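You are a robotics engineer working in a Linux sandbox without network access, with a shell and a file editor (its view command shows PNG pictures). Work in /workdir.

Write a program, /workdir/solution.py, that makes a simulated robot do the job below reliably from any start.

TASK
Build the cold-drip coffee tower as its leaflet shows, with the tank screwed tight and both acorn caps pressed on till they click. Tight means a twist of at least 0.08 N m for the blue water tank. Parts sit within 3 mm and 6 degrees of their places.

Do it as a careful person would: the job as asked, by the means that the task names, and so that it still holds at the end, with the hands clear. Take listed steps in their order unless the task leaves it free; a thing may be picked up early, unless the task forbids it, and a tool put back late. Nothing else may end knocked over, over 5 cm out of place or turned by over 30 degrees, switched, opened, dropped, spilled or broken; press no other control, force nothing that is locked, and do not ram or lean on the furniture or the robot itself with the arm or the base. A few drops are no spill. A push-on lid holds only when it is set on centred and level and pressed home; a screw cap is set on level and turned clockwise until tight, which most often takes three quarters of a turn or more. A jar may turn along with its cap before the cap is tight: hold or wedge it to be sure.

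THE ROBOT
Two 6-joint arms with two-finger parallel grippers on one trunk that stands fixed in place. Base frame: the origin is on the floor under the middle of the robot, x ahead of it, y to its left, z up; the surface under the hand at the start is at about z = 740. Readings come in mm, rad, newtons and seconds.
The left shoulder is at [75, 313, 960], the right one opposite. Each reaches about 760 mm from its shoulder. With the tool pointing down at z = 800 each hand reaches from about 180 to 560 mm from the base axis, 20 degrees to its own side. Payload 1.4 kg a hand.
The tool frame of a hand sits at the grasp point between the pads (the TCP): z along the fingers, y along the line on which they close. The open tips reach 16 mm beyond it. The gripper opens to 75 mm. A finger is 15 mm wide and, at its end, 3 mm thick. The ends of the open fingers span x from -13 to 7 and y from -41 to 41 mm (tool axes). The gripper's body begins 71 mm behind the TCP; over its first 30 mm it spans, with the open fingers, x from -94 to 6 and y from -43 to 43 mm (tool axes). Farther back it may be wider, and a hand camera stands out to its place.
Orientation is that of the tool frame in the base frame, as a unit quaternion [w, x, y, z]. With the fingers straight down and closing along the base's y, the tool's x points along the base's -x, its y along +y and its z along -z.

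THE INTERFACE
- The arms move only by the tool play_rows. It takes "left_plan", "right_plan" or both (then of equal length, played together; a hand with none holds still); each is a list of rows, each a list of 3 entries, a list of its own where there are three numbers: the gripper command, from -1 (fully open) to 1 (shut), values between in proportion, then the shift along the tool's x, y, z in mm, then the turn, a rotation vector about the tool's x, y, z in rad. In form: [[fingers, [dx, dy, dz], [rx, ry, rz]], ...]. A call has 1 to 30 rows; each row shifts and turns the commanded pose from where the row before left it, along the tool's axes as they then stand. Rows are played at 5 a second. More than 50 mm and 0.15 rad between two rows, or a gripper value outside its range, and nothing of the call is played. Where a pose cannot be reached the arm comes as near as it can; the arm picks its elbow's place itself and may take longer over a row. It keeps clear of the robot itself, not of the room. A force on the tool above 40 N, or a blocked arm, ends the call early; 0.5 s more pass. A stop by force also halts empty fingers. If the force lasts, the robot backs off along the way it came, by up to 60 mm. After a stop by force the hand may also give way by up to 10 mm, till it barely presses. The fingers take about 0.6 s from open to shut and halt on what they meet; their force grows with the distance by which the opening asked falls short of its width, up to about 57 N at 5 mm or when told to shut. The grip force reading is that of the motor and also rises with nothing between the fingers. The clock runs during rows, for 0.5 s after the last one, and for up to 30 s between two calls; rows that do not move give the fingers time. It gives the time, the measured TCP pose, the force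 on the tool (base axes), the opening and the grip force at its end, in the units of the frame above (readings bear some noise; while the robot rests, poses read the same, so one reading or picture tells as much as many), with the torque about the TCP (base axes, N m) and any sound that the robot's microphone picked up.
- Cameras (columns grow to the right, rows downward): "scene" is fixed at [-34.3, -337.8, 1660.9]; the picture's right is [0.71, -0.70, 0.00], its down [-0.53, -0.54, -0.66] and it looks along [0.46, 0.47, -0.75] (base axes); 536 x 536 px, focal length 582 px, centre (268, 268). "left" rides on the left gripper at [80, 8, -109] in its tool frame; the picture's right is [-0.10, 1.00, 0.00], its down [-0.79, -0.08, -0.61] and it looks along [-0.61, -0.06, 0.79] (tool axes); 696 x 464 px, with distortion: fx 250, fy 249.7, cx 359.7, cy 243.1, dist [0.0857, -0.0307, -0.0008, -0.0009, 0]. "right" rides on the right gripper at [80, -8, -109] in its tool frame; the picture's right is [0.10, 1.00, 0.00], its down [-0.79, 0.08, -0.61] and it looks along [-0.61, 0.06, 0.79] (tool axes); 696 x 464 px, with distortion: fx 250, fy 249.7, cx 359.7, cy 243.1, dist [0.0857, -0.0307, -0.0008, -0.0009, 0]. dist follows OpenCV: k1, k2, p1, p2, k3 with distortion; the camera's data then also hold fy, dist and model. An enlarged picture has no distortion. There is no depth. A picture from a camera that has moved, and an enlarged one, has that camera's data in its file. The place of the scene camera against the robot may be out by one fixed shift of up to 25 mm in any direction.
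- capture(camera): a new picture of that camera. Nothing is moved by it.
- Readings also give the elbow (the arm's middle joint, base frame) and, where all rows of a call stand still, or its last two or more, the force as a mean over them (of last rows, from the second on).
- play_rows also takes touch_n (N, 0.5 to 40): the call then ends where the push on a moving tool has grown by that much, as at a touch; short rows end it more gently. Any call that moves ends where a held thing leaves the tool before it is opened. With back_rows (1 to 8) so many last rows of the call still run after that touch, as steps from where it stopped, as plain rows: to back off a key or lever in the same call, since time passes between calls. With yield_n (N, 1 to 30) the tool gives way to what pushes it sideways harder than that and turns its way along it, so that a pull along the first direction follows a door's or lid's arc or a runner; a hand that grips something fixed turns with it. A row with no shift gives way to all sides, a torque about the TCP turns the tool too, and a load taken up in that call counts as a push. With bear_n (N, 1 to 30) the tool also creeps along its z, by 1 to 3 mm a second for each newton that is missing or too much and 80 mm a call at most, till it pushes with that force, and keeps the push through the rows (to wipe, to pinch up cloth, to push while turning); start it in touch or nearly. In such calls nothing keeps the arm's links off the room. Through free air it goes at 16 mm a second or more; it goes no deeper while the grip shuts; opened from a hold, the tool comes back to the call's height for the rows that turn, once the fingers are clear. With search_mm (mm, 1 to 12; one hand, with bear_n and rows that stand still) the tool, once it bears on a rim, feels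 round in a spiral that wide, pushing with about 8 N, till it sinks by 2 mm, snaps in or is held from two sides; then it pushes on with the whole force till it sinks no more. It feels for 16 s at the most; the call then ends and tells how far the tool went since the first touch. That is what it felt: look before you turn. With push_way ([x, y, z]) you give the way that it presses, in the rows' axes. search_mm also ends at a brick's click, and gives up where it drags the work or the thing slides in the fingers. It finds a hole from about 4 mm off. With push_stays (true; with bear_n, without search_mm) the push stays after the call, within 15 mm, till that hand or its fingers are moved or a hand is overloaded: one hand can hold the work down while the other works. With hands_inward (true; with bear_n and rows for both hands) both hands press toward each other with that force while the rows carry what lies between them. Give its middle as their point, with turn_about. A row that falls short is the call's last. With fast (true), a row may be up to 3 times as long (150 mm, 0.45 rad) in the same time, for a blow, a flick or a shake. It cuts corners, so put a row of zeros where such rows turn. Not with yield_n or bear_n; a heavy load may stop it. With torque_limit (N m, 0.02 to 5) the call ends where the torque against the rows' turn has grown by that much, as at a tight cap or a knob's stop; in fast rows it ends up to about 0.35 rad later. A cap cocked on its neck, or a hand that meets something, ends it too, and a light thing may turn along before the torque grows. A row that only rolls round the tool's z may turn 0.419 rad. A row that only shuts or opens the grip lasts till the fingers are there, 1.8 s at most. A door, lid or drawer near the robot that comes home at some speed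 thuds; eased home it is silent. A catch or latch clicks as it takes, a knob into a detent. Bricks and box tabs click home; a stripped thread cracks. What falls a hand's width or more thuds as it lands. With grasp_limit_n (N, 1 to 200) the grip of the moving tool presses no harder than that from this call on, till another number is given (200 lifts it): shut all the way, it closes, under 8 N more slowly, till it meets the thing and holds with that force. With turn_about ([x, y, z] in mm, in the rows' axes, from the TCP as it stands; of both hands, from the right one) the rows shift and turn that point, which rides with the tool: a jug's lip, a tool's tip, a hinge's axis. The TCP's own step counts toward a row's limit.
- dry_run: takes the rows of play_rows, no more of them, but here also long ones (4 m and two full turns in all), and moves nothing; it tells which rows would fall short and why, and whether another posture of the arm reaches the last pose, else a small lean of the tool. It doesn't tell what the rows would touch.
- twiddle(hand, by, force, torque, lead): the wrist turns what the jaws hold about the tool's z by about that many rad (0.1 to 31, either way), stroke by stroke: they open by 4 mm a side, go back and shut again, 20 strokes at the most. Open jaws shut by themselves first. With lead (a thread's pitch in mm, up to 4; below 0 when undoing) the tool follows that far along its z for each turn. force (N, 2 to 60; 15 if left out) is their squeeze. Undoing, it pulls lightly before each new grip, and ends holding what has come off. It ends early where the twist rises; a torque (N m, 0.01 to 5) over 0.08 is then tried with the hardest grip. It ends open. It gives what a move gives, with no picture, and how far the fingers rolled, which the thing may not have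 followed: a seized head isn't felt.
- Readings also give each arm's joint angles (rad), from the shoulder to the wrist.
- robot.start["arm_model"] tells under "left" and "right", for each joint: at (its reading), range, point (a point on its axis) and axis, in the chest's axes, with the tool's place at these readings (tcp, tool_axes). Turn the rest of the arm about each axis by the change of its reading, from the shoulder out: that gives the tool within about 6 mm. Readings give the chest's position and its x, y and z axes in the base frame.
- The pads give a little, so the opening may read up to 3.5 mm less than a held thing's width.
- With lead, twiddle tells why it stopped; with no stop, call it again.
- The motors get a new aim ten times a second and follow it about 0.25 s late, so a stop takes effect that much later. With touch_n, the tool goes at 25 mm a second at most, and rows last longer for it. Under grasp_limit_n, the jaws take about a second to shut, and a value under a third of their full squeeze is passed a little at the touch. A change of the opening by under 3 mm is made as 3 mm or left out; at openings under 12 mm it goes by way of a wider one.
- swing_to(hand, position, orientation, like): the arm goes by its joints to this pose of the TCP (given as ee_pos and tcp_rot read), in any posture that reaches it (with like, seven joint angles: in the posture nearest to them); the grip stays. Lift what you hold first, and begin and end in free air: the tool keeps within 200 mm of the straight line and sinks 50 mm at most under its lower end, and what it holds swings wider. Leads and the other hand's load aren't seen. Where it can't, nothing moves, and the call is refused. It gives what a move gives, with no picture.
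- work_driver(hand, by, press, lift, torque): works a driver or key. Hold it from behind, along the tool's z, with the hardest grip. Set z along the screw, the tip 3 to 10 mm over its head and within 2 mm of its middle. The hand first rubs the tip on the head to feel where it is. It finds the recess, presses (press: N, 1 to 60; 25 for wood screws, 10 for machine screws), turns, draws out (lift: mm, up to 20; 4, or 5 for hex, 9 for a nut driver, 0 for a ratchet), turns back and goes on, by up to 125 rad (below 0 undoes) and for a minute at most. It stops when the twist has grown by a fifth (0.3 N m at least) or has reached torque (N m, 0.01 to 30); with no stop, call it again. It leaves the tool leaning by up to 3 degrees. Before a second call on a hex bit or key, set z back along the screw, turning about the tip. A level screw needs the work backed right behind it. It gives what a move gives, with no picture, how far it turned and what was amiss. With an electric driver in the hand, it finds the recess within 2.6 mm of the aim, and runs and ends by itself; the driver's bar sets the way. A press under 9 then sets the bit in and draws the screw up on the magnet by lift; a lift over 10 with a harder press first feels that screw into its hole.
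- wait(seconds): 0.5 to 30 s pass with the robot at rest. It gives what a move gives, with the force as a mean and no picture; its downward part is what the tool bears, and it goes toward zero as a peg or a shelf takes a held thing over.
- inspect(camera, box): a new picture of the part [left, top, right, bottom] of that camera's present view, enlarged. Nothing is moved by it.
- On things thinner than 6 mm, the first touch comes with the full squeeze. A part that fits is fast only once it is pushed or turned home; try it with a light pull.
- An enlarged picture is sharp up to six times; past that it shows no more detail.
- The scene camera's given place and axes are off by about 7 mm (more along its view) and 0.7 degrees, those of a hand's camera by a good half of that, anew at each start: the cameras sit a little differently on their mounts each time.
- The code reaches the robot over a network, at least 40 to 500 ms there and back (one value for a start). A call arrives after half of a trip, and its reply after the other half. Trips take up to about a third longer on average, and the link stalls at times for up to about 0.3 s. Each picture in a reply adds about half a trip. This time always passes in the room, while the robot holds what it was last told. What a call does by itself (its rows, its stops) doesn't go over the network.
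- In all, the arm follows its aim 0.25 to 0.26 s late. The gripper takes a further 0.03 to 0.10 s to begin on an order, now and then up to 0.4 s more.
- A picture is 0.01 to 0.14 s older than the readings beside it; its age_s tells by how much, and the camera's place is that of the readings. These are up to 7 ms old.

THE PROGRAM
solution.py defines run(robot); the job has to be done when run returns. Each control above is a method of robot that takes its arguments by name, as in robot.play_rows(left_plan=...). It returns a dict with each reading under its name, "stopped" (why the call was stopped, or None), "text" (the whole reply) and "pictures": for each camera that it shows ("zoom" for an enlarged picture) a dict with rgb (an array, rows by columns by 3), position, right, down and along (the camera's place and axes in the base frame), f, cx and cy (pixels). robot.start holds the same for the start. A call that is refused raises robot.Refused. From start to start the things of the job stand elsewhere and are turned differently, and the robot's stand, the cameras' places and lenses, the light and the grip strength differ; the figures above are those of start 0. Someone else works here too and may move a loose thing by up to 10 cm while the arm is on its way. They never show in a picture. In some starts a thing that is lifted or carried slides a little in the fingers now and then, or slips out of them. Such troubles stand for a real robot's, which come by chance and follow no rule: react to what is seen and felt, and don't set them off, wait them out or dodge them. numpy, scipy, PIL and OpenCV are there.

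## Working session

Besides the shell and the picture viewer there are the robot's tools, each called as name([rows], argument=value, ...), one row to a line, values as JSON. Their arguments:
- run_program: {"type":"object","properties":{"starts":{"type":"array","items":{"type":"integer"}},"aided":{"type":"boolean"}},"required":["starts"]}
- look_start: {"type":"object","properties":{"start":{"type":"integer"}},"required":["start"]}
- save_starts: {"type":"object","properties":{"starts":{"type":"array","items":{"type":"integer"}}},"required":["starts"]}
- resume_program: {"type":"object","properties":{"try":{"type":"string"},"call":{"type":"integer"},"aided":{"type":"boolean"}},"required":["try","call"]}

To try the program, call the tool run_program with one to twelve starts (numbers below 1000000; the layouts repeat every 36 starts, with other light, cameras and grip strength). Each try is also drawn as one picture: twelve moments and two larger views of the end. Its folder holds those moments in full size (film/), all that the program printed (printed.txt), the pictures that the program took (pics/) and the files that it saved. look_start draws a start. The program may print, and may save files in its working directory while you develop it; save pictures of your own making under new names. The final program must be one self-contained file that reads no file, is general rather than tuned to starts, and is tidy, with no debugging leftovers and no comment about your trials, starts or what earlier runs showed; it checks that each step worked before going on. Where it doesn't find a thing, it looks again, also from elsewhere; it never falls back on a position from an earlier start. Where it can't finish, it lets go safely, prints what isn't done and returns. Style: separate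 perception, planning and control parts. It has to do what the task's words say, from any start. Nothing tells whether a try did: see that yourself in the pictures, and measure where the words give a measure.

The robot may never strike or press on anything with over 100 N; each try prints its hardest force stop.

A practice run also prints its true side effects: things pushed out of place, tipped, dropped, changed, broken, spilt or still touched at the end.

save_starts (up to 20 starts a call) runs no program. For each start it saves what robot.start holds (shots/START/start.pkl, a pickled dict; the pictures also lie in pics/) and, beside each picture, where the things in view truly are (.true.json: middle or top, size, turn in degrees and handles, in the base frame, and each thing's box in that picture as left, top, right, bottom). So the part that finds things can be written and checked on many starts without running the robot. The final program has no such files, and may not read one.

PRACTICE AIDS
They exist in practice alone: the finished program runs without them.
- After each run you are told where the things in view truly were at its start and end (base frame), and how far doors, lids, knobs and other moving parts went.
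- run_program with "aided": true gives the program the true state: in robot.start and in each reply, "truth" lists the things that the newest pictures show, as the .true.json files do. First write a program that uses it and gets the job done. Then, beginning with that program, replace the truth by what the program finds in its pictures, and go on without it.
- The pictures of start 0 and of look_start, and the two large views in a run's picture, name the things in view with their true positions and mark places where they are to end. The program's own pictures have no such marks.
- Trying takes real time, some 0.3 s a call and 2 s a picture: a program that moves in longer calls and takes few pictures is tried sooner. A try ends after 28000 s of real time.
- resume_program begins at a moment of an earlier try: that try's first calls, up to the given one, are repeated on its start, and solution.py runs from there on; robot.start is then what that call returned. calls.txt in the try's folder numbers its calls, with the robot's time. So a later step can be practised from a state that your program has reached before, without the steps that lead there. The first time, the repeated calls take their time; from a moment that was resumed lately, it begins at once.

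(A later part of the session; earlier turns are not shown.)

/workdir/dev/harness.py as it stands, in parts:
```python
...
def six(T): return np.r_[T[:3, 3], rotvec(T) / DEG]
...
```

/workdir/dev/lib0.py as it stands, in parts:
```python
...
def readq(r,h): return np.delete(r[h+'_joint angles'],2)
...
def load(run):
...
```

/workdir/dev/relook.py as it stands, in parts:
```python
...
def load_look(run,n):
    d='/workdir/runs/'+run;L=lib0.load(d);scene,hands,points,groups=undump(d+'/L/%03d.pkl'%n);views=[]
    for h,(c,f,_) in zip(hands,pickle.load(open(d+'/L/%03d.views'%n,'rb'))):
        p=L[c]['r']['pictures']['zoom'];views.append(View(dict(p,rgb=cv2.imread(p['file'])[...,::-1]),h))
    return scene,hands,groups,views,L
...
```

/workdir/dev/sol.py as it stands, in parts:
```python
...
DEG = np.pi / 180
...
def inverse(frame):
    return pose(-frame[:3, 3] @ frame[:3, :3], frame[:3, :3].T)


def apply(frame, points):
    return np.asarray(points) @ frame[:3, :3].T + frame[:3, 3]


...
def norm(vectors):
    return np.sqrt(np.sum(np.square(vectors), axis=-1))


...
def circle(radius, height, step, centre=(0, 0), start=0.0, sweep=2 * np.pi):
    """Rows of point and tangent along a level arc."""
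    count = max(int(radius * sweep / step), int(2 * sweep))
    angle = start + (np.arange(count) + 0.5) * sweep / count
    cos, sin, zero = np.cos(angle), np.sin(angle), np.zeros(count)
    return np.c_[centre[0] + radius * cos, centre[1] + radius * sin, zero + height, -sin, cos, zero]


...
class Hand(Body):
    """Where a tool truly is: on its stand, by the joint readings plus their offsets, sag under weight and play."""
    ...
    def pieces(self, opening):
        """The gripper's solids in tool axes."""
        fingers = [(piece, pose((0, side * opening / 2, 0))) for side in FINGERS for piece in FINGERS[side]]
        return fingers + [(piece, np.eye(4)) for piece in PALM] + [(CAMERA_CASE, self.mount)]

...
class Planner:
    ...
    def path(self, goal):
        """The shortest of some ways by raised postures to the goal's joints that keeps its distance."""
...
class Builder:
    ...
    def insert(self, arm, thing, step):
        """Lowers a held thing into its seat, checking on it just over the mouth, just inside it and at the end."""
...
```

```bash
cd /workdir && cat > tmp/j.py <<'E'
import sys; sys.path.insert(0,'/workdir/dev')
import lib0, numpy as np
np.set_printoptions(precision=3, suppress=True, linewidth=200)
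L=lib0.load('runs/101_start122')
last=None
for i,e in enumerate(L):
    r=e['r']
    t=[(x['name'],x.get('middle')) for x in (r.get('truth') or []) if 'socket' in x['name'] or 'rack' in x['name']]
    if t and t!=last: print(i,t); last=t
for i in range(212,238):
    e=L[i]; r=e['r']
    if e['name']=='inspect': continue
    print(i, e['name'], 'cmd', e['tag']['before'], 'q', lib0.readq(r,'left'), np.array(r['left_ee_pos']), np.array(r['left_wrist_force']), r['left_width'])
E
python3 tmp/j.py 2>&1 | cut -c1-250 | head -50; sed -n 1,40p runs/101_start122/out.txt | cut -c1-200 | grep -v lower | head -24
```

```text
0 [('socket post', None), ('socket post', None)]
214 play_rows cmd [ 0.419  0.577  1.233  0.885  0.988 -0.818] q [0.129 0.784 0.97  1.25  1.77  1.171] [530.1 232.3 916.5] [-0.7  0.2 -1.9] 71.3
215 play_rows cmd [0.133 0.766 0.969 1.249 1.772 1.18 ] q [ 0.405  1.136  1.059 -0.19   1.011 -0.253] [649.9 -38.9 844.4] [ 3.9 -1.5  0. ] 32.1
217 play_rows cmd [ 0.406  1.152  1.067 -0.195  1.006 -0.25 ] q [ 0.449  1.466  0.497  0.049  1.045 -0.229] [672.  -78.1 816.4] [-6.4  2.3  1.8] 32.1
218 play_rows cmd [ 0.443  1.484  0.482  0.06   1.048 -0.218] q [ 0.443  1.471  0.485  0.056  1.04  -0.22 ] [673.5 -74.7 815.6] [-6.6  3.1  1.9] 32.1
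219 play_rows cmd [ 0.436  1.488  0.481  0.058  1.046 -0.217] q [ 0.44   1.471  0.487  0.054  1.04  -0.222] [674.3 -73.4 815.6] [ 1.7 -1.8  0.6] 32.1
220 play_rows cmd [ 0.434  1.491  0.482  0.058  1.048 -0.219] q [ 0.44   1.471  0.487  0.056  1.038 -0.222] [674.1 -73.5 815.4] [-1.7 -0.3  1. ] 32.1
221 play_rows cmd [ 0.432  1.492  0.484  0.058  1.049 -0.221] q [ 0.44   1.473  0.487  0.054  1.037 -0.222] [674.1 -73.1 814.8] [-2.4  0.   2.6] 32.1
222 play_rows cmd [ 0.431  1.493  0.486  0.057  1.05  -0.222] q [ 0.442  1.475  0.482  0.061  1.038 -0.22 ] [673.6 -73.6 813.6] [-6.   1.7  1.8] 32.1
223 play_rows cmd [ 0.429  1.494  0.488  0.057  1.052 -0.224] q [ 0.44   1.475  0.492  0.052  1.042 -0.222] [673.4 -72.1 810.2] [-8.7  3.5  3.2] 32.1
224 play_rows cmd [ 0.427  1.493  0.489  0.058  1.052 -0.226] q [ 0.438  1.484  0.469  0.079  1.042 -0.223] [673.7 -70.7 810. ] [-4.2  0.9  0.4] 32.4
225 play_rows cmd [ 0.427  1.489  0.488  0.06   1.053 -0.227] q [ 0.433  1.484  0.483  0.065  1.035 -0.223] [673.8 -68.5 806.6] [-4.7  1.  -0.4] 32.1
226 play_rows cmd [ 0.426  1.484  0.489  0.061  1.052 -0.228] q [ 0.435  1.482  0.483  0.068  1.037 -0.225] [673.8 -68.5 807.1] [ 6.3 -3.3 -1.9] 32.1
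227 play_rows cmd [ 0.429  1.475  0.488  0.064  1.056 -0.228] q [ 0.435  1.471  0.501  0.066  1.049 -0.225] [673.9 -67.4 807.3] [ 2.5 -0.7 -1.8] 32.1
228 play_rows cmd [ 0.431  1.467  0.486  0.066  1.059 -0.227] q [ 0.438  1.47   0.466  0.096  1.049 -0.225] [674.6 -69.7 817.2] [-2.9  0.7  0.1] 32.1
229 play_rows cmd [ 0.434  1.463  0.479  0.065  1.058 -0.226] q [ 0.438  1.471  0.463  0.094  1.049 -0.225] [675.3 -70.7 819.1] [-4.7  2.3 -0.2] 32.1
230 play_rows cmd [ 0.435  1.471  0.478  0.055  1.057 -0.227] q [ 0.436  1.471  0.482  0.068  1.049 -0.225] [676.1 -69.6 815.1] [ 2.  -0.7 -0.2] 32.4
231 play_rows cmd [ 0.435  1.48   0.48   0.045  1.054 -0.229] q [ 0.436  1.471  0.49   0.059  1.044 -0.229] [675.3 -69.8 812.8] [-0.4  0.4  0.2] 32.1
232 play_rows cmd [ 0.436  1.481  0.482  0.042  1.052 -0.228] q [ 0.438  1.471  0.49   0.047  1.051 -0.227] [677.2 -70.4 814.6] [ 0.9  0.  -0.5] 0.0
233 wait cmd [ 0.436  1.481  0.482  0.042  1.052 -0.228] q [ 0.438  1.471  0.49   0.047  1.051 -0.227] [677.2 -70.4 814.6] [ 0.7 -0.4  0.4] 0.0
234 play_rows cmd [ 0.436  1.481  0.482  0.042  1.052 -0.228] q [ 0.436  1.471  0.49   0.04   1.051 -0.229] [678.2 -70.4 816. ] [ 2.1 -1.4  0. ] 14.0
235 play_rows cmd [ 0.436  1.481  0.482  0.042  1.052 -0.228] q [ 0.386  1.164  1.061 -0.204  1.009 -0.248] [653.8 -26.9 829. ] [ 5.6 -1.8 -1.8] 14.0
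236 wait cmd [-0.458 -0.067  1.731  1.293  1.456 -0.469] q [ 0.386  1.164  1.061 -0.204  1.007 -0.248] [653.9 -26.7 828.9] [ 4.1 -2.4 -2.1] 14.0
237 play_rows cmd [-0.458 -0.067  1.731  1.293  1.456 -0.469] q [ 0.386  1.164  1.061 -0.204  1.007 -0.248] [653.9 -26.7 828.9] [ 5.7 -2.9 -1.3] 14.0
CHECKPOINT survey call 61 t 60.3 cpu 74 rss 228 10:12
STEP ('two-pin post', 1)
  look 1 c64 t98 cpu0.1 two-pin sup 0.77 moved [ 1.3 -1.6 -0.1  0.   0.   0. ] hand 1.3
   steer 8 True [ 0.1 -0.   0.1] rot [ 0.2  0.4 -0.1]
   shut left 17.0 tilt 64 head -34 hand moved [ 2.  -2.6 -0.7  0.4  0.2 -0.6]
  look 2 c75 t111 cpu0.1 two-pin sup 0.61 moved [-3.1 -0.3  4.4  0.9  2.4 -0. ] hand 0.0
  look 3 c79 t121 cpu0.8 two-pin sup 0.65 moved [ 1.3 -1.  -0.1 -0.4 -1.1  0. ] tower 91 off seat [-3.8 -1.6 28.4] tilt 0.3 hand 0.6 1.8
  look 4 c84 t126 cpu0.8 two-pin sup 0.67 moved [ 0.3  0.9  0.5 -0.2  0.   0.2] tower 88 off seat [-0.2  2.4 20.6] tilt 0.6 hand 1.1 1.7
  look 5 c88 t129 cpu0.8 two-pin sup 0.66 moved [ 0.2  0.6 -0.1  0.  -0.   0. ] tower 87 off seat [ 0.8  2.7 17. ] tilt 0.3 hand 1.3 1.9
  look 6 c99 t138 cpu0.9 two-pin sup 0.71 moved [ 0.3 -0.1  0.2  0.  -0.1 -0. ] tower 90 off seat [0.6 0.2 9.5] tilt 0.1 hand 1.2 1.9
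  look 7 c106 t144 cpu0.5 two-pin sup 0.78 moved [ 0.1 -0.6  0.3  0.   0.1 -0.1] tower 86 off seat [ 0.6 -0.3  0. ] tilt 0.1 hand 1.1 2.0
   shut left 17.3 tilt 66 head 1 hand moved [-0.  -0.2 -0.   0.  -0.2 -0. ]
  look 8 c113 t151 cpu0.4 two-pin sup 0.80 moved [-0.3  0.2  0.2 -0.1  0.2  0. ] tower 90 off seat [ 0.2 -0.5  0.1] tilt 0.2 hand 0.5 1.9
CHECKPOINT 0 call 113 t 151.4 cpu 81 rss 229 10:13
STEP ('two-pin post', -1)
  look 9 c116 t162 cpu0.1 two-pin sup 0.78 moved [-1.7  2.7  0.   0.   0.   0. ] hand 1.3
   steer 3 True [0.1 0.1 0.2] rot [-0.1 -0.1  0. ]
   shut left 17.0 tilt 65 head -22 hand moved [ 0.9 -0.2 -0.3  0.2  0.4 -0. ]
  look 10 c122 t171 cpu0.1 two-pin sup 0.71 moved [-2.9  4.2  2.9  0.6  1.1  0.2] hand 0.0
  look 11 c126 t179 cpu0.9 two-pin sup 0.64 moved [ 0.6 -0.8 -0.1 -0.5 -0.9 -0.2] tower 82 75 off seat [-2.5 -0.6 29.3] tilt 0.6 hand 1.1 1.3
  look 12 c130 t183 cpu1.0 two-pin sup 0.62 moved [ 0.7 -0.4  0.3 -0.1 -0.1 -0. ] tower 81 82 off seat [-3.5  0.8 19. ] tilt 1.2 hand 1.5 1.5
  look 13 c135 t187 cpu1.1 two-pin sup 0.63 moved [ 0.   0.7 -0.3 -0.1 -0.1  0.1] tower 84 82 off seat [-0.2  1.3 17. ] tilt 0.3 hand 1.4 1.8
  look 14 c145 t196 cpu0.8 two-pin sup 0.76 moved [-0.8  1.   0.6  0.3  0.8  0.2] tower 85 60 off seat [-0.3  0.8  8.5] tilt 0.8 hand 0.9 1.6
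  look 15 c150 t200 cpu0.5 two-pin sup 0.78 moved [ 0.2  0.  -0.  -0.1 -0.1  0. ] tower 85 60 off seat [-0.4  0.8  0.6] tilt 0.8 hand 1.0 1.7
```

View /workdir/runs/101_start122/L/025.jpg

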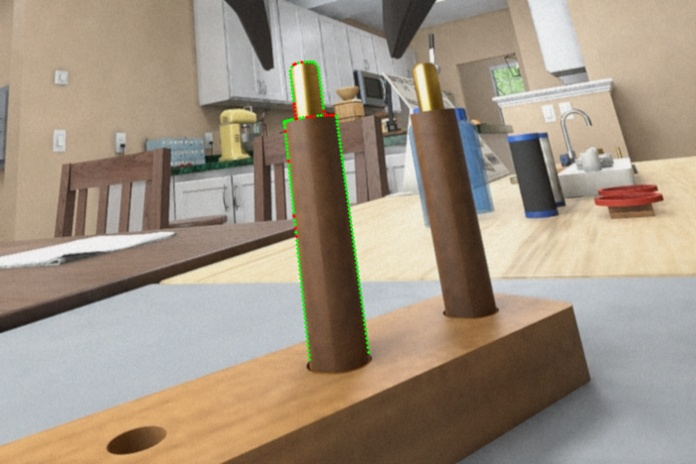

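```bash
cd /workdir && cat > tmp/j.py <<'E'
import sys; sys.path.insert(0,'/workdir/dev')
import lib0, numpy as np
L=lib0.load('runs/101_start122')
print(L[0]['r']['truth'][11])
last=None
for i,e in enumerate(L):
    r=e['r']
    t=[tuple(np.round(x.get('center') or x.get('pos') or x.get('centre') or [0],1)) for x in (r.get('truth') or []) if 'socket' in x['name'] or 'rack' in x['name']]
    if t and t!=last and 200<i<260: print(i,e['name'],t); last=t
E
python3 tmp/j.py 2>&1 | cut -c1-350 | head -20; cat src/40_perception.py
```

```text
{'name': 'socket post', 'centre': [673.0, -92.0, 798.0], 'size': [18.0, 18.0, 105.0], 'yaw': -118.0, 'tilt': 0, 'foot_top_z': [746.0, 851.0]}
201 play_rows [(np.float64(676.0), np.float64(-78.0), np.float64(798.0)), (np.float64(650.0), np.float64(-132.0), np.float64(798.0))]
217 play_rows [(np.float64(678.0), np.float64(-77.0), np.float64(799.0)), (np.float64(650.0), np.float64(-132.0), np.float64(798.0))]
218 play_rows [(np.float64(680.0), np.float64(-74.0), np.float64(799.0)), (np.float64(650.0), np.float64(-132.0), np.float64(798.0))]
223 play_rows [(np.float64(681.0), np.float64(-75.0), np.float64(799.0)), (np.float64(650.0), np.float64(-132.0), np.float64(798.0))]
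224 play_rows [(np.float64(683.0), np.float64(-75.0), np.float64(800.0)), (np.float64(650.0), np.float64(-132.0), np.float64(799.0))]
225 play_rows [(np.float64(683.0), np.float64(-75.0), np.float64(799.0)), (np.float64(650.0), np.float64(-132.0), np.float64(798.0))]
228 play_rows [(np.float64(684.0), np.float64(-76.0), np.float64(800.0)), (np.float64(651.0), np.float64(-132.0), np.float64(799.0))]
230 play_rows [(np.float64(685.0), np.float64(-76.0), np.float64(800.0)), (np.float64(652.0), np.float64(-132.0), np.float64(799.0))]
231 play_rows [(np.float64(684.0), np.float64(-76.0), np.float64(800.0)), (np.float64(651.0), np.float64(-132.0), np.float64(799.0))]
232 play_rows [(np.float64(676.0), np.float64(-78.0), np.float64(799.0)), (np.float64(650.0), np.float64(-132.0), np.float64(798.0))]
233 wait [(np.float64(677.0), np.float64(-78.0), np.float64(798.0)), (np.float64(650.0), np.float64(-132.0), np.float64(798.0))]
234 play_rows [(np.float64(676.0), np.float64(-79.0), np.float64(799.0)), (np.float64(650.0), np.float64(-132.0), np.float64(798.0))]
235 play_rows [(np.float64(677.0), np.float64(-78.0), np.float64(798.0)), (np.float64(650.0), np.float64(-132.0), np.float64(798.0))]


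# ======================================================================================
# Perception: bodies with uncertain poses, fitted to the edges in the hand cameras' pictures
# ======================================================================================

class Body:
    """Something that rests on a parent, off its resting pose by deviation (in units of its spread)."""

    def __init__(self, name="", shape=None):
        self.name, self.shape = name, shape
        self.parent, self.rest, self.spread, self.deviation = None, np.eye(4), np.zeros((6, 6)), np.zeros(6)

    def settle(self, frame, spread, parent=None, axes=None):
        """Rests it at a pose; the spread (3 in mm, 3 in degrees) holds in its own axes, or in those given."""
        self.parent, self.deviation = parent, np.zeros(6)
        self.rest = inverse(parent.pose) @ frame if parent else frame
        self.spread = np.diag(np.multiply(spread, [1, 1, 1, DEG, DEG, DEG]))
        if axes is not None:
            self.spread = adjoint(inverse(frame) @ axes) @ self.spread

    @property
    def pose(self):
        step = self.spread @ self.deviation
        local = self.rest @ pose(step[:3], step[3:])
        return self.parent.pose @ local if self.parent else local

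    @property
    def position(self):
        return self.pose[:3, 3]

    def twists(self):
        """The twist about the base origin that each unit of deviation gives."""
        return adjoint(self.pose) @ self.spread

    def lineage(self):
        return [self] + (self.parent.lineage() if self.parent else [])


class Hand(Body):
    """Where a tool truly is: on its stand, by the joint readings plus their offsets, sag under weight and play."""
    PLAY = np.array([0.12, 0.08, 0.08, 0.13, 0.13, 0.13]) * DEG
    WEIGHT_CENTRE = (-35.0, 0.0, -100.0)
    MOST_ELBOW_ERROR = 10.3 * DEG

    def __init__(self, name, start):
        super().__init__(name)
        self.spread = np.diag(self.PLAY)
        self.stand, self.offsets, self.sag, self.lens = np.eye(4), np.zeros(6), np.zeros(6), 1.0
        self.read(start)
        picture = start["pictures"][name]
        axes = Rotation.from_matrix(np.c_[picture["right"], picture["down"], picture["along"]]).as_matrix()
        self.mount = inverse(forward(name, self.joints)) @ pose(picture["position"], axes)

    def read(self, reply):
        turn = Rotation.from_quat(np.roll(reply[f"{self.name}_tcp_rot"], -1)).as_matrix()
        self.joints = solve_joints(self.name, pose(reply[f"{self.name}_ee_pos"], turn))[0]
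        self.opening, self.squeeze = reply[f"{self.name}_width"], reply[f"{self.name}_grip_force"]

    def levers(self, joints):
        """The lever (m) of the gripper's weight about each joint."""
        tool, points, axes = chain(self.name, joints)
        return np.cross(apply(tool, self.WEIGHT_CENTRE) - points, axes)[:, 2] / 1000

    def error(self, joints):
        """True joint angles less read ones."""
        return self.offsets + self.sag * self.levers(joints) + self.spread @ self.deviation

    @property
    def true_joints(self):
        return self.joints + self.error(self.joints)

    def shortfall(self, joints, way=1):
        """What a nearly straight arm can't take of its stand's shift, at read joints (way 1) or true ones (-1)."""
        bend = joints[2] - STRAIGHT_ELBOW
        pitch, yaw = joints[1] + bend / 2, -SIDE[self.name] * joints[0]
        along = way * np.array([np.sin(pitch) * np.cos(yaw), np.sin(pitch) * np.sin(yaw), np.cos(pitch)])
        shift = (apply(self.stand, SHOULDER[self.name]) - SHOULDER[self.name]) @ along
        bends = np.maximum(bend + np.array([1, 0, -1]) * self.MOST_ELBOW_ERROR, 0)
        least, reach, most = (UPPER_ARM + FOREARM_SPAN) * np.cos(bends / 2)
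        return (shift - min(max(shift, least - reach), most - reach)) * along

    def footing(self, joints, way=1):
        return shifted(self.stand, -self.shortfall(joints, way))

    def stand_twists(self):
        """How the tool moves with each shift and turn of its stand."""
        lost = unit(self.shortfall(self.joints))
        return np.eye(6) - np.outer([*lost, 0, 0, 0], [*lost, *np.cross(SHOULDER[self.name], lost)])

    @property
    def pose(self):
        return self.footing(self.joints) @ forward(self.name, self.true_joints)

    def joint_twists(self):
        _, points, axes = chain(self.name, self.true_joints)
        return adjoint(self.footing(self.joints)) @ np.vstack([np.cross(points, axes).T, axes.T])

    def twists(self):
        return self.joint_twists() @ self.spread

    def jacobian(self, point):
        """How a point that rides with the tool moves with the joints."""
        twists = self.joint_twists()
        return twists[:3] + np.cross(twists[3:].T, apply(self.pose, point)).T

    def pieces(self, opening):
        """The gripper's solids in tool axes."""
        fingers = [(piece, pose((0, side * opening / 2, 0))) for side in FINGERS for piece in FINGERS[side]]
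        return fingers + [(piece, np.eye(4)) for piece in PALM] + [(CAMERA_CASE, self.mount)]

    def solids(self):
        """The solids of the gripper and of the arm's links."""
        tool, points, axes = chain(self.name, self.true_joints)
        ways = unit(np.diff(points[1:5], axis=0))
        links = [pose(point, np.c_[way, axes[1], np.cross(way, axes[1])]) for point, way in zip(points[1:], ways)]
        pieces = [(shape, tool @ frame) for shape, frame in self.pieces(self.opening)]
        footing = self.footing(self.joints)
        return [(shape, footing @ frame) for shape, frame in [*pieces, *zip(LINKS, links)]]

    def joints_for(self, tool):
        """The readings at which the tool truly has a pose, and the room that they leave to the arm's limits."""
        true_joints, true_room = solve_joints(self.name, tool)
        joints, room = solve_joints(self.name, inverse(self.footing(true_joints, -1)) @ tool)
        joints = joints - self.error(joints - self.error(joints))
        return joints, min(room, true_room, *(joints - JOINT_LOW), *(JOINT_HIGH - joints))

    def at(self, joints, opening=None):
        """A copy of this hand in another posture."""
        other = copy.copy(self)
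        other.joints, other.opening = joints, self.opening if opening is None else opening
        return other


class View:
    """An undistorted picture from the camera on a hand."""

    def __init__(self, picture, hand):
        self.image, self.hand, self.nominal_focal = np.ascontiguousarray(picture["rgb"]), hand, picture["f"]
        self.centre = np.array([picture["cx"], picture["cy"]]) - 0.5
        self.size = np.array(self.image.shape[1::-1])

    @property
    def focal(self):
        return self.nominal_focal * self.hand.lens

    @property
    def camera(self):
        return self.hand.pose @ self.hand.mount

    def rays(self, pixels):
        return np.c_[(pixels - self.centre) / self.focal, np.ones(len(pixels))]

    def free_of_gripper(self):
        """A mask of the pixels that the hand's own gripper doesn't cover."""
        mask = np.ones(self.image.shape[:2], np.uint8)
        for shape, frame in self.hand.pieces(self.hand.opening):
            local = apply(inverse(self.hand.mount) @ frame, shape.skin)
            local = local[local[:, 2] > 10]
            if len(local):
                outline = cv2.convexHull((local[:, :2] / local[:, 2:] * self.focal + self.centre).astype(np.int32))
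                cv2.fillConvexPoly(mask, outline, 0)
        return cv2.erode(mask, np.ones((9, 9), np.uint8))
```

```bash
cd /workdir && cat > tmp/j.py <<'E'
import sys,glob; sys.path.insert(0,'/workdir/dev')
import lib0, numpy as np
for run in sorted(glob.glob('runs/101_*')+glob.glob('runs/098_*')):
    L=lib0.load(run); last={}; out=[]
    for i,e in enumerate(L):
        r=e['r']; T=r.get('truth') or []
        S=[np.array(x['centre']) for x in T if 'socket' in x['name'] and abs(x['centre'][2]-798)<3]
        if len(S)==2:
            p=min(S,key=lambda p:p[1])
            if 'p' in last and np.linalg.norm(p-last['p'])>2.5: out.append((i,e['tag']['where'][-4:-1],(p-last['p']).tolist()))
            if 'p' not in last or np.linalg.norm(p-last['p'])>2.5: last['p']=p
    print(run,out[:6])
E
python3 tmp/j.py 2>&1 | cut -c1-450 | head -24; cat src/41_fit.py
```

```text
runs/098_start72 []
runs/098_start73 []
runs/098_start74 []
runs/098_start77 []
runs/098_start80 []
runs/098_start81 []
runs/098_start84 []
runs/098_start85 []
runs/098_start89 []
runs/098_start90 []
runs/101_start108 []
runs/101_start112 []
runs/101_start118 []
runs/101_start122 [(73, ['fetch', 'pick', 'shut'], [3.0, 6.0, 0.0]), (120, ['fetch', 'pick', 'shut'], [2.0, 7.0, 0.0])]
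runs/101_start125 []
runs/101_start21 []
runs/101_start22 [(112, ['slide', 'trace', 'follow'], [-2.0, 2.0, 0.0])]
runs/101_start25 []
runs/101_start26 []
runs/101_start28 []


def edge_field(image, floor):
    """For each pixel the doubled angle of its gradient, as a vector that nears length 1 above the floor."""
    smooth = cv2.GaussianBlur(image.astype(np.float32), (0, 0), 0.7)
    dx, dy = (cv2.Sobel(smooth, -1, x, 1 - x, scale=1 / 8) for x in (1, 0))
    xx, yy, xy = (cv2.transform(product, np.ones((1, 3))) for product in (dx * dx, dy * dy, dx * dy))
    power = xx + yy
    power += cv2.GaussianBlur(power, (0, 0), 2.5) + np.float32(floor ** 2)
    return cv2.merge([(xx - yy) / power, 2 * xy / power])


def doubled(normals):
    return np.c_[normals[:, 0] ** 2 - normals[:, 1] ** 2, 2 * normals[:, 0] * normals[:, 1]].astype(np.float32)


class Outline:
    """Points on those edges of a body that a view should show."""
    MOST_POINTS = 200
    FAINTEST = 1.5

    def __init__(self, view, body, solids):
        self.view, self.body = view, body
        frame, camera = body.pose, view.camera
        eye = apply(inverse(frame), camera[:3, 3])
        rows = body.shape.edges(eye, max(1.2, 3 * norm(eye) / view.focal))
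        local = apply(inverse(camera) @ frame, rows[:, :3])
        pixels = local[:, :2] / np.maximum(local[:, 2:], 1e-3) * view.focal + view.centre
        rows = rows[np.all((pixels > 5) & (pixels < view.size - 6), axis=1)]
        rows = rows[~hidden(apply(frame, rows[:, :3]), camera[:3, 3], solids)]
        self.rows = rows[np.linspace(0, len(rows) - 1, min(len(rows), self.MOST_POINTS)).astype(int)]
        self.tolerance = np.hypot(0.6, 0.2 * view.focal / np.median(norm(local)))

    def project(self, free=()):
        """Pixels and normals of the points, and how the pixels move with the deviations of the free bodies."""
        frame, camera = self.body.pose, inverse(self.view.camera)
        points = apply(frame, self.rows[:, :3])
        local = apply(camera, points)
        slopes = local[:, :2] / local[:, 2:]
        by_shift = (camera[:2, :3] - slopes[..., None] * camera[2, :3]) * self.view.focal / local[:, 2:, None]
        tangents = unit(np.einsum("nij,nj->ni", by_shift, self.rows[:, 3:] @ frame[:3, :3].T))
        twists = np.zeros((6, len(free), 6))
        for index, body in enumerate(free):
            sign = (body in self.body.lineage()) - (body is self.view.hand)
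            if sign:
                twists[:, index] = sign * body.twists()
        moves = np.concatenate([by_shift, np.cross(points[:, None], by_shift)], axis=2) @ twists.reshape(6, -1)
        return slopes * self.view.focal + self.view.centre, tangents[:, ::-1] * [-1, 1], moves

    def offsets(self, pixels, normals, reach):
        """How far (px) along each normal the likeliest edge lies in the picture; infinite where none does."""
        along = np.arange(-int(reach) - 4, int(reach) + 5)
        spots = (pixels[:, None, None] + along[:, None] * normals[:, None, None]
                 + np.arange(-2, 3)[:, None, None] * (normals[:, ::-1] * [1, -1])[:, None, None])
        strips = cv2.remap(self.view.image, spots.reshape(len(pixels), -1, 2).astype(np.float32), None, cv2.INTER_LINEAR,
                           borderMode=cv2.BORDER_REPLICATE).reshape(len(pixels), 5, -1, 3).astype(np.float32)
        strips = (strips[:, :, :-2] + 2 * strips[:, :, 1:-1] + strips[:, :, 2:]) / 4
        profile = strips.mean(axis=1)
        slope = norm(profile[:, 2:] - profile[:, :-2]) / 2
        askew = norm(strips[:, 4] + strips[:, 3] - strips[:, 1] - strips[:, 0])[:, 2:-2] / 6
        before, peak, after, along = slope[:, :-2], slope[:, 1:-1], slope[:, 2:], along[3:-3]
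        is_edge = (peak > before) & (peak >= after) & (peak > self.FAINTEST) & (peak > 1.7 * askew)
        merit = is_edge * peak ** 0.7 * np.exp(-1.5 * (along / reach) ** 2)
        exact = along + (before - after) / 2 / np.minimum(before - 2 * peak + after, -1e-6)
        return np.take_along_axis(np.where(is_edge, exact, np.inf), merit.argmax(axis=1)[:, None], axis=1)[:, 0]

    def matches(self):
        """For each point, whether the picture has an edge there."""
        return np.abs(self.offsets(*self.project()[:2], 3 * self.tolerance)) < 1.2 * self.tolerance


class Fit:
    """Moves the free bodies, within their spreads, till the outlines lie on the pictures' edges."""
    FEWEST_POINTS = 8
    SURE = 0.55

    def __init__(self, free):
        self.free, self.outlines = free, []
        self.information = np.eye(6 * len(free))

    def nudge(self, step):
        for body, part in zip(self.free, step.reshape(-1, 6)):
            body.deviation = body.deviation + part

    def state(self):
        return self.outlines, [(body.spread, body.deviation) for body in self.free]

    def restore(self, state):
        self.outlines = state[0]
        for body, (spread, deviation) in zip(self.free, state[1]):
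            body.spread, body.deviation = spread, deviation

    def add(self, views, bodies, solids, search=False):
        outlines = [Outline(view, body, solids) for view in views for body in bodies]
        outlines = [outline for outline in outlines if len(outline.rows) >= self.FEWEST_POINTS]
        self.outlines = self.outlines + outlines
        if outlines and search:
            self.search(outlines)
            self.refine((4, 3, 2))

    def search(self, outlines):
        """Tries a grid over the four ways in which some outlines are least sure, and takes the best."""
        views = list(dict.fromkeys(outline.view for outline in outlines))
        field = np.hstack([edge_field(view.image, 2 * Outline.FAINTEST) for view in views])
        pixels, normals, moves = map(np.concatenate, zip(*(outline.project(self.free) for outline in outlines)))
        pixels[:, 0] += np.concatenate([[views.index(outline.view) * outline.view.size[0]] * len(outline.rows)
                                        for outline in outlines])
        few = slice(None, None, 1 + len(pixels) // 220)
        pixels, normals, moves = pixels[few], doubled(normals[few]), moves[few]
        root = np.linalg.cholesky(np.linalg.inv(self.information))
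        _, sizes, ways = np.linalg.svd((moves @ root).reshape(2 * len(pixels), -1), full_matrices=False)
        sizes, ways = sizes[:4] / np.sqrt(len(pixels)) + 1e-6, ways[:4] @ root.T
        pitch = next(pitch for pitch in 2.5 * 1.2 ** np.arange(60) if np.prod(2 * (3 * sizes // pitch) + 1) < 5000)
        centres, spans = np.zeros((1, 4)), 3 * sizes
        while pitch > 1.2:
            steps = [np.arange(-(span // pitch), span // pitch + 1) * pitch for span in spans]
            tries = (centres[:, None] + np.stack(np.meshgrid(*steps), axis=-1).reshape(-1, 4) / sizes).reshape(-1, 4)
            spots = pixels + (tries @ (moves @ ways.T).reshape(-1, 4).T).reshape(len(tries), -1, 2)
            found = cv2.remap(cv2.GaussianBlur(field, (0, 0), 0.45 * pitch), spots.astype(np.float32), None, cv2.INTER_LINEAR)
            merit = found.reshape(len(tries), -1) @ normals.ravel() * np.exp(-norm(tries) ** 2 / 40)
            centres, spans, pitch = tries[np.argsort(-merit)[:60]], np.minimum(spans, pitch / 2), pitch / 2
        self.nudge(centres[0] @ ways)

    def search_wider(self, body, views, screens):
        """Seeks a poorly fitted body, with all that rests on it, over a wider range; keeps a clearly better fit."""
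        group = list(dict.fromkeys(outline.body for outline in self.outlines if body in outline.body.lineage()))
        support = self.support(*group)
        if support < self.SURE and self.count(*group) >= 4 * self.FEWEST_POINTS:
            before = self.state()
            self.outlines = [outline for outline in self.outlines if outline.body not in group]
            body.spread = 4 * body.spread
            for member in [body, *group]:
                member.deviation = np.zeros(6)
            self.refine((2,))
            others, information = self.outlines, self.information
            for narrowing in (1, 4):
                self.outlines, self.information = others, narrowing * information
                self.add(views, group, screens(), search=True)
            self.redraw(views, group, screens())
            if self.support(*group) < max(support + 0.1, 0.8 * self.SURE):
                self.restore(before)

    def seek(self, views, groups, screens):
        """Fits groups of bodies, each sought as one; the first group places the cameras, one after the other."""
        bodies = sum(groups, [])
        self.information = np.eye(len(self.information))
        for view in views:
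            self.add([view], groups[0], screens(), search=True)
        for group in groups[1:]:
            self.add(views, group, screens(), search=True)
        self.redraw(views, bodies, screens())
        for body in bodies:
            self.search_wider(body, views, screens)

    def redraw(self, views, bodies, solids):
        """Works out anew which edges the bodies show where they now are, and fits again."""
        self.outlines = [outline for outline in self.outlines if outline.body not in bodies]
        self.add(views, bodies, solids)
        self.refine((4, 3, 2, 2))

    def refine(self, reaches):
        for reach in reaches:
            self.information = np.eye(len(self.information))
            pull = -np.concatenate([body.deviation for body in self.free])
            for outline in self.outlines:
                pixels, normals, moves = outline.project(self.free)
                misses = outline.offsets(pixels, normals, reach * outline.tolerance) / outline.tolerance
                found = np.isfinite(misses)
                rows, misses = np.einsum("ni,nij->nj", normals, moves)[found] / outline.tolerance, misses[found]
                weights = min(1.0, 40 / len(pixels)) / (1 + (2.5 * misses / reach) ** 2)
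                self.information += rows.T @ (rows * weights[:, None])
                pull += rows.T @ (misses * weights)
            self.nudge(np.linalg.solve(self.information, pull))

    def count(self, *bodies):
        return sum(len(outline.rows) for outline in self.outlines if outline.body in bodies)

    def support(self, *bodies, view=None):
        """The share of the bodies' edge points that the pictures, or one of them, bear out; few points count for less."""
        matches = [outline.matches() for outline in self.outlines if outline.body in bodies and view in (None, outline.view)]
        return sum(map(np.sum, matches)) / (sum(map(len, matches)) + self.FEWEST_POINTS)
```

```bash
cd /workdir && cat src/42_calibration.py; cat dev/relook.py | head -50; cat tmp/o.py | head -40
```

```text
def locate_camera(hand, views):
    """Corrects a camera's mount by the gripper's edges, which alone stay sharp in the mean of its views."""
    mean = copy.copy(views[0])
    mean.image, mean.hand = np.rint(sum(view.image.astype(np.float32) for view in views) / len(views)).astype(np.uint8), hand
    gripper = Body("gripper", Wire(np.multiply(GRIPPER_EDGES, [1, SIDE[hand.name], 1])))
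    gripper.settle(hand.pose, np.zeros(6))
    for doubt in (8, 4, 4):
        gripper.settle(pose(gripper.position, hand.pose[:3, :3]), (doubt, doubt, doubt, 0.3, 0.3, 0.3), hand)
        fit = Fit([gripper])
        fit.add([mean], [gripper], [], search=True)
        fit.refine((3, 2, 2))
    if fit.support(gripper) > 0.7:
        hand.mount = inverse(gripper.pose) @ hand.pose @ hand.mount


def feature_tracks(views):
    """Follows spots of texture through the views: for each sighting its view, its spot and its pixel."""
    sift = cv2.SIFT_create(1600, contrastThreshold=0.01, enable_precise_upscale=True)
    pixels, looks = [], []
    for view in views:
        spots, look = sift.detectAndCompute(cv2.cvtColor(view.image, cv2.COLOR_RGB2GRAY), view.free_of_gripper())
        pixels.append(np.array([spot.pt for spot in spots]))
        looks.append(np.sqrt(look / look.sum(axis=1, keepdims=True)))
    starts = np.cumsum([0] + [len(spots) for spots in pixels])
    links = []
    for a, b in itertools.combinations(range(len(views)), 2):
        unlike = 1 - looks[a] @ looks[b].T
        best, two = unlike.argmin(axis=1), np.partition(unlike, 1, axis=1)[:, :2]
        first = np.nonzero((two[:, 0] < 0.64 * two[:, 1]) & (two[:, 0] <= unlike.min(axis=0)[best]))[0]
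        if len(first) >= 20:
            agree = cv2.findEssentialMat(views[a].rays(pixels[a][first])[:, :2], views[b].rays(pixels[b][best[first]])[:, :2],
                                         np.eye(3), cv2.USAC_MAGSAC, 0.999, 0.7 / views[a].focal)[1]
            if agree is not None and agree.sum() >= 15:
                links.append(np.c_[starts[a] + first, starts[b] + best[first]][agree.ravel() > 0])
    links = np.vstack(links).T
    labels = connected_components(coo_matrix((np.ones(links.shape[1]), links), (starts[-1],) * 2), directed=False)[1]
    kept = np.bincount(labels)[labels] >= 3
    view_of = np.repeat(np.arange(len(views)), np.diff(starts))
    return view_of[kept], np.unique(labels[kept], return_inverse=True)[1], np.vstack(pixels)[kept]


def summed(index, values, count):
    """Sums the values that share an index."""
    picker = coo_matrix((np.ones(len(index)), (index, np.arange(len(index)))), (count, len(index)))
    return (picker @ values.reshape(len(index), -1)).reshape(count, *values.shape[1:])


class Calibration:
    """Finds each arm's reading errors by a bundle adjustment of wide views through the arms' kinematics.

    Unknown for a hand: joint offsets, sags, its stand, the camera's turn about the TCP and its focal length.
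    Unknown for a view: the joints' play. A spot is a direction and a nearness as seen from MIDDLE.
    What ties all this to the base frame is that a tool pointing down is read at nearly its true place.
    """
    SPREAD = np.r_[np.array([1, 1, 1, 3, 2, 3, 0, 0.3, 0.3, 0.8, 1.5, 0.5]) * DEG, 30, 30, 30,
                   np.array([0.3, 2, 1, 0.2, 0.2, 0.2]) * DEG, 0.001]
    USUAL_SAG = np.array([0, 1.1, 0.2, 3.0, 7.6, 0.5]) * DEG
    DOWNWARD_AT = [(300, 250, 980), (400, 300, 850), (400, 150, 780), (500, 200, 780)]
    DOWNWARD_ERROR, DOWNWARD_SPREAD = np.array([0.4, 0.0, 2.2]), np.array([1.5, 3.5, 0.8])
    MIDDLE = np.array([300.0, 100.0, 1050.0])
    LEEWAY = 1.5  # how much more than their play the joints may be off in postures other than the views'

    def __init__(self, hands, views):
        self.hands, self.views, self.mounts = hands, views, [hand.mount for hand in hands]
        self.downward = []
        for hand, (x, y, z) in itertools.product(hands, self.DOWNWARD_AT):
            self.downward.append(copy.copy(hand))
            self.downward[-1].joints = solve_joints(hand.name, tool_pose((x, y * SIDE[hand.name], z), 0, 0))[0]
        self.postures = [view.hand for view in views] + self.downward
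        self.values = np.zeros(len(hands) * len(self.SPREAD) + 6 * len(self.postures))
        self.view_of, self.spot_of, pixels = feature_tracks(views)
        self.rays = views[0].rays(pixels)
        cameras = np.array([view.camera for view in views])[self.view_of]
        guesses = cameras[:, :3, 3] - self.MIDDLE + 700 * np.einsum("nij,nj->ni", cameras[:, :3, :3], unit(self.rays))
        self.spots = unit(summed(self.spot_of, np.c_[guesses / 1000, np.ones(len(guesses))], self.spot_of.max() + 1))

    def publish(self):
        """Writes the values into the hands, and returns how each posture's twist and lens depend on them."""
        size = len(self.SPREAD)
        basis = np.zeros((len(self.postures), 7, len(self.values)))
        for number, (hand, mount) in enumerate(zip(self.hands, self.mounts)):
            own = slice(number * size, (number + 1) * size)
            offsets, sag, shift, lean, turn, lens = np.split(self.values[own] * self.SPREAD, [6, 12, 15, 18, 21])
            found = dict(offsets=offsets, sag=sag + self.USUAL_SAG, stand=pose(shift, lean),
                         mount=pose(turn=turn) @ mount, lens=1 + lens[0])
            vars(hand).update(found, spread=np.diag(self.LEEWAY * Hand.PLAY))
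            for index, posture in enumerate(self.postures):
                if posture.name == hand.name:
                    play = len(self.hands) * size + 6 * index + np.arange(6)
                    vars(posture).update(found, deviation=self.values[play])
                    joints = posture.joint_twists()
                    twists = np.c_[joints, joints * posture.levers(posture.joints), posture.stand_twists(),
                                   adjoint(posture.pose)[:, 3:]]
                    basis[index, :, own] = self.SPREAD * block_diag(twists, 1)
                    basis[index][:6, play] = posture.twists()
        return basis.reshape(-1, len(self.values))

    def downward_terms(self):
        """The normal equations (a matrix with its right side) that hold each downward tool near its reading."""
        terms = []
        for posture in self.downward:
            miss = forward(posture.name, posture.joints)[:3, 3] + self.DOWNWARD_ERROR - posture.position
            rows = np.c_[np.eye(3), np.cross(posture.position, np.eye(3)), np.zeros(3), miss] / self.DOWNWARD_SPREAD[:, None]
            terms.append(rows.T[:7] @ rows)
        return terms

    def improve(self, tolerance):
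        """One Gauss-Newton step with the spots eliminated; gives the misses (px) before it."""
        basis, count = self.publish(), len(self.postures)
        cameras = np.array([view.camera for view in self.views])[self.view_of]
        lenses = np.array([view.hand.lens for view in self.views])[self.view_of]
        eyes, spots = cameras[:, :3, 3], self.spots[self.spot_of]
        rays = unit(np.c_[self.rays[:, :2], lenses])
        seen = np.einsum("nij,nj->ni", cameras[:, :3, :3], rays)
        sight = spots[:, :3] + spots[:, 3:] * (self.MIDDLE - eyes) / 1000
        way = unit(sight)
        across = (np.eye(3) - way[:, :, None] * way[:, None]) / norm(sight)[:, None, None]
        by_spot = np.concatenate([across, across @ (self.MIDDLE - eyes)[..., None] / 1000], axis=2)
        by_shift = -across * spots[:, 3:, None] / 1000
        by_turn = np.cross(eyes[:, None], by_shift) + np.cross(np.eye(3), seen[:, None])
        by_lens = (seen * rays[:, 2:] - cameras[:, :3, 2]) * rays[:, 2:]
        misses = norm(seen - way) * self.views[0].focal
        weights = self.views[0].focal / max(0.4, tolerance / 2) / np.sqrt(1 + (misses / tolerance) ** 2)
        rows = np.concatenate([by_spot, by_shift, by_turn, by_lens[..., None], (seen - way)[..., None]], axis=2)
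        rows *= weights[:, None, None]
        products = rows.transpose(0, 2, 1) @ rows
        of_spot = summed(self.spot_of, products[:, :4], len(self.spots))
        of_view = np.vstack([summed(self.view_of, products[:, 4:11, 4:], len(self.views)), self.downward_terms()])
        mixed = summed(self.spot_of * count + self.view_of, products[:, 4:11, :4], len(self.spots) * count)
        mixed = mixed.reshape(len(self.spots), -1, 4)
        loose = np.linalg.inv(of_spot[..., :4] + np.eye(4) + 1e6 * self.spots[:, :, None] * self.spots[:, None])
        passed = mixed @ loose
        matrix = block_diag(*of_view[..., :7]) - np.tensordot(passed, mixed, axes=([0, 2], [0, 2]))
        pull = of_view[..., 7].ravel() - np.einsum("mij,mj->i", passed, of_spot[..., 11])
        step = np.linalg.solve(basis.T @ matrix @ basis + np.eye(len(self.values)), basis.T @ pull - self.values)
        self.values = self.values + step
        self.spots = unit(self.spots + np.einsum("mij,mj->mi", loose, of_spot[..., 11] - (basis @ step) @ mixed))
        return misses

    def solve(self):
        """Calibrates the hands; gives the spots that are well placed."""
        for tolerance in np.maximum(60 * 0.65 ** np.arange(20), 0.4):
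            misses = self.improve(tolerance)
        self.publish()
        sure = (np.bincount(self.spot_of, misses < 0.7) >= 4) & (self.spots[:, 3] > 0.1)
        return self.MIDDLE + 1000 * self.spots[sure, :3] / self.spots[sure, 3:]
import sys,re,os,glob; sys.path.insert(0,'/workdir/dev')
exec(open('/workdir/dev/sol.py').read()); exec(open('/workdir/dev/harness.py').read())
def load_look(run,n):
    d='/workdir/runs/'+run;L=lib0.load(d);scene,hands,points,groups=undump(d+'/L/%03d.pkl'%n);views=[]
    for h,(c,f,_) in zip(hands,pickle.load(open(d+'/L/%03d.views'%n,'rb'))):
        p=L[c]['r']['pictures']['zoom'];views.append(View(dict(p,rgb=cv2.imread(p['file'])[...,::-1]),h))
    return scene,hands,groups,views,L
if __name__=='__main__':
    scene,hands,groups,views,L=load_look(sys.argv[1],int(sys.argv[2]));ims=[]
    for v in views:
        im=np.ascontiguousarray(overlay(v,[o for o in (Outline(v,b,[]) for b in scene.things) if len(o.rows)>3])[::-1,::-1])
        for sh,f in scene.fixtures[3:6]:
            for p in apply(inverse(v.camera)@f,list(itertools.product(*zip(sh.low,sh.high)))):
                if p[2]>20: cv2.circle(im,tuple(int(a) for a in p[:2]/p[2]*v.focal+v.centre),2,(255,0,0),-1)
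        ims.append(im[::-1,::-1])
    cv2.imwrite('/workdir/tmp/relook.png',np.hstack(ims))
import sys; sys.path.insert(0,'/workdir/dev')
import lib0,numpy as np
np.set_printoptions(precision=2,suppress=True,linewidth=200)
L=lib0.load('/workdir/runs/'+sys.argv[1])
for n in range(int(sys.argv[2]),int(sys.argv[3])):
    e=L[n];r=e['r']
    if e['name']=='inspect': continue
    T={t['name']:t for t in r.get('truth') or []}
    print(n,e['tag']['where'][-5:-3],r['time_s'],r['left_ee_pos'],r['left_wrist_force'],r['left_moment'],r['left_width'],r['left_grip_force'],*[(T[k]['centre'],T[k]['yaw'],T[k]['tilt']) for k in ('drip valve','square-hole shelf') if k in T])
```

```bash
cd /workdir && cat > tmp/g.py <<'E'
import sys; sys.path.insert(0,'/workdir/dev')
from relook import *
ims=[]
for n in map(int,sys.argv[2:]):
    scene,hands,groups,views,L=load_look(sys.argv[1],n)
    v=views[0];h=hands[0]
    im=cv2.imread('/workdir/runs/%s/L/%03d.jpg'%(sys.argv[1],n))[:,:696][::-1,::-1].copy()
    for sh,f in h.pieces(h.opening)[:4]:
        for p in apply(inverse(h.mount)@f,sh.skin):
            if p[2]>20: cv2.circle(im,tuple(int(a) for a in p[:2]/p[2]*v.focal+v.centre),1,(255,255,0),-1)
    ims.append(im[::-1,::-1])
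print(h.mount[:3,3],h.offsets/DEG,h.sag/DEG,six(h.stand), Hand('left',dict(L[0]['r'])).mount[:3,3])
cv2.imwrite('/workdir/tmp/v.jpg',np.vstack([np.hstack(ims[:2]),np.hstack(ims[2:])]))
E
python3 tmp/g.py 101_start122 1 2 9 25; for s in 21 25 26 28 22 125 112 118 108; do grep -m2 "shut left" runs/101_start$s/out.txt | head -1; done
```

```text
[  78.6   16.4 -110.6] [-0.  -0.1  0.4 -3.3 -0.2  1.2] [0.  1.2 0.2 3.  7.5 0.5] [-0.   2.2  3.   0.  -0.7  0. ] [  78.9    8.3 -108.5]
   shut left 17.0 tilt 50 head -18 hand moved [-0.4  0.7 -0.1  0.   0.1 -0. ]
   shut left 16.9 tilt 60 head -29 hand moved [ 0.3 -0.6  0.1 -0.   0.1 -0. ]
   shut left 17.0 tilt 40 head -29 hand moved [-1.4 -1.   0.5  0.  -0.1  0.1]
   shut left 16.9 tilt 40 head -24 hand moved [-0.1 -0.8  0.1 -0.  -0.1  0. ]
   shut left 16.8 tilt 55 head -23 hand moved [-1.4 -0.9  0.3 -0.   0.1 -0.1]
   shut left 16.8 tilt 45 head -12 hand moved [-0.1 -0.2  0.1  0.   0.3 -0. ]
   shut left 16.8 tilt 70 head -24 hand moved [-0.5  0.1  0.3 -0.1 -0.1 -0.2]
   shut left 16.9 tilt 50 head -33 hand moved [-0.3  0.1 -0.  -0.3  0.2 -0.2]
   shut left 16.9 tilt 50 head -27 hand moved [ 0.5  0.2 -0.4  0.1  0.4  0. ]
```

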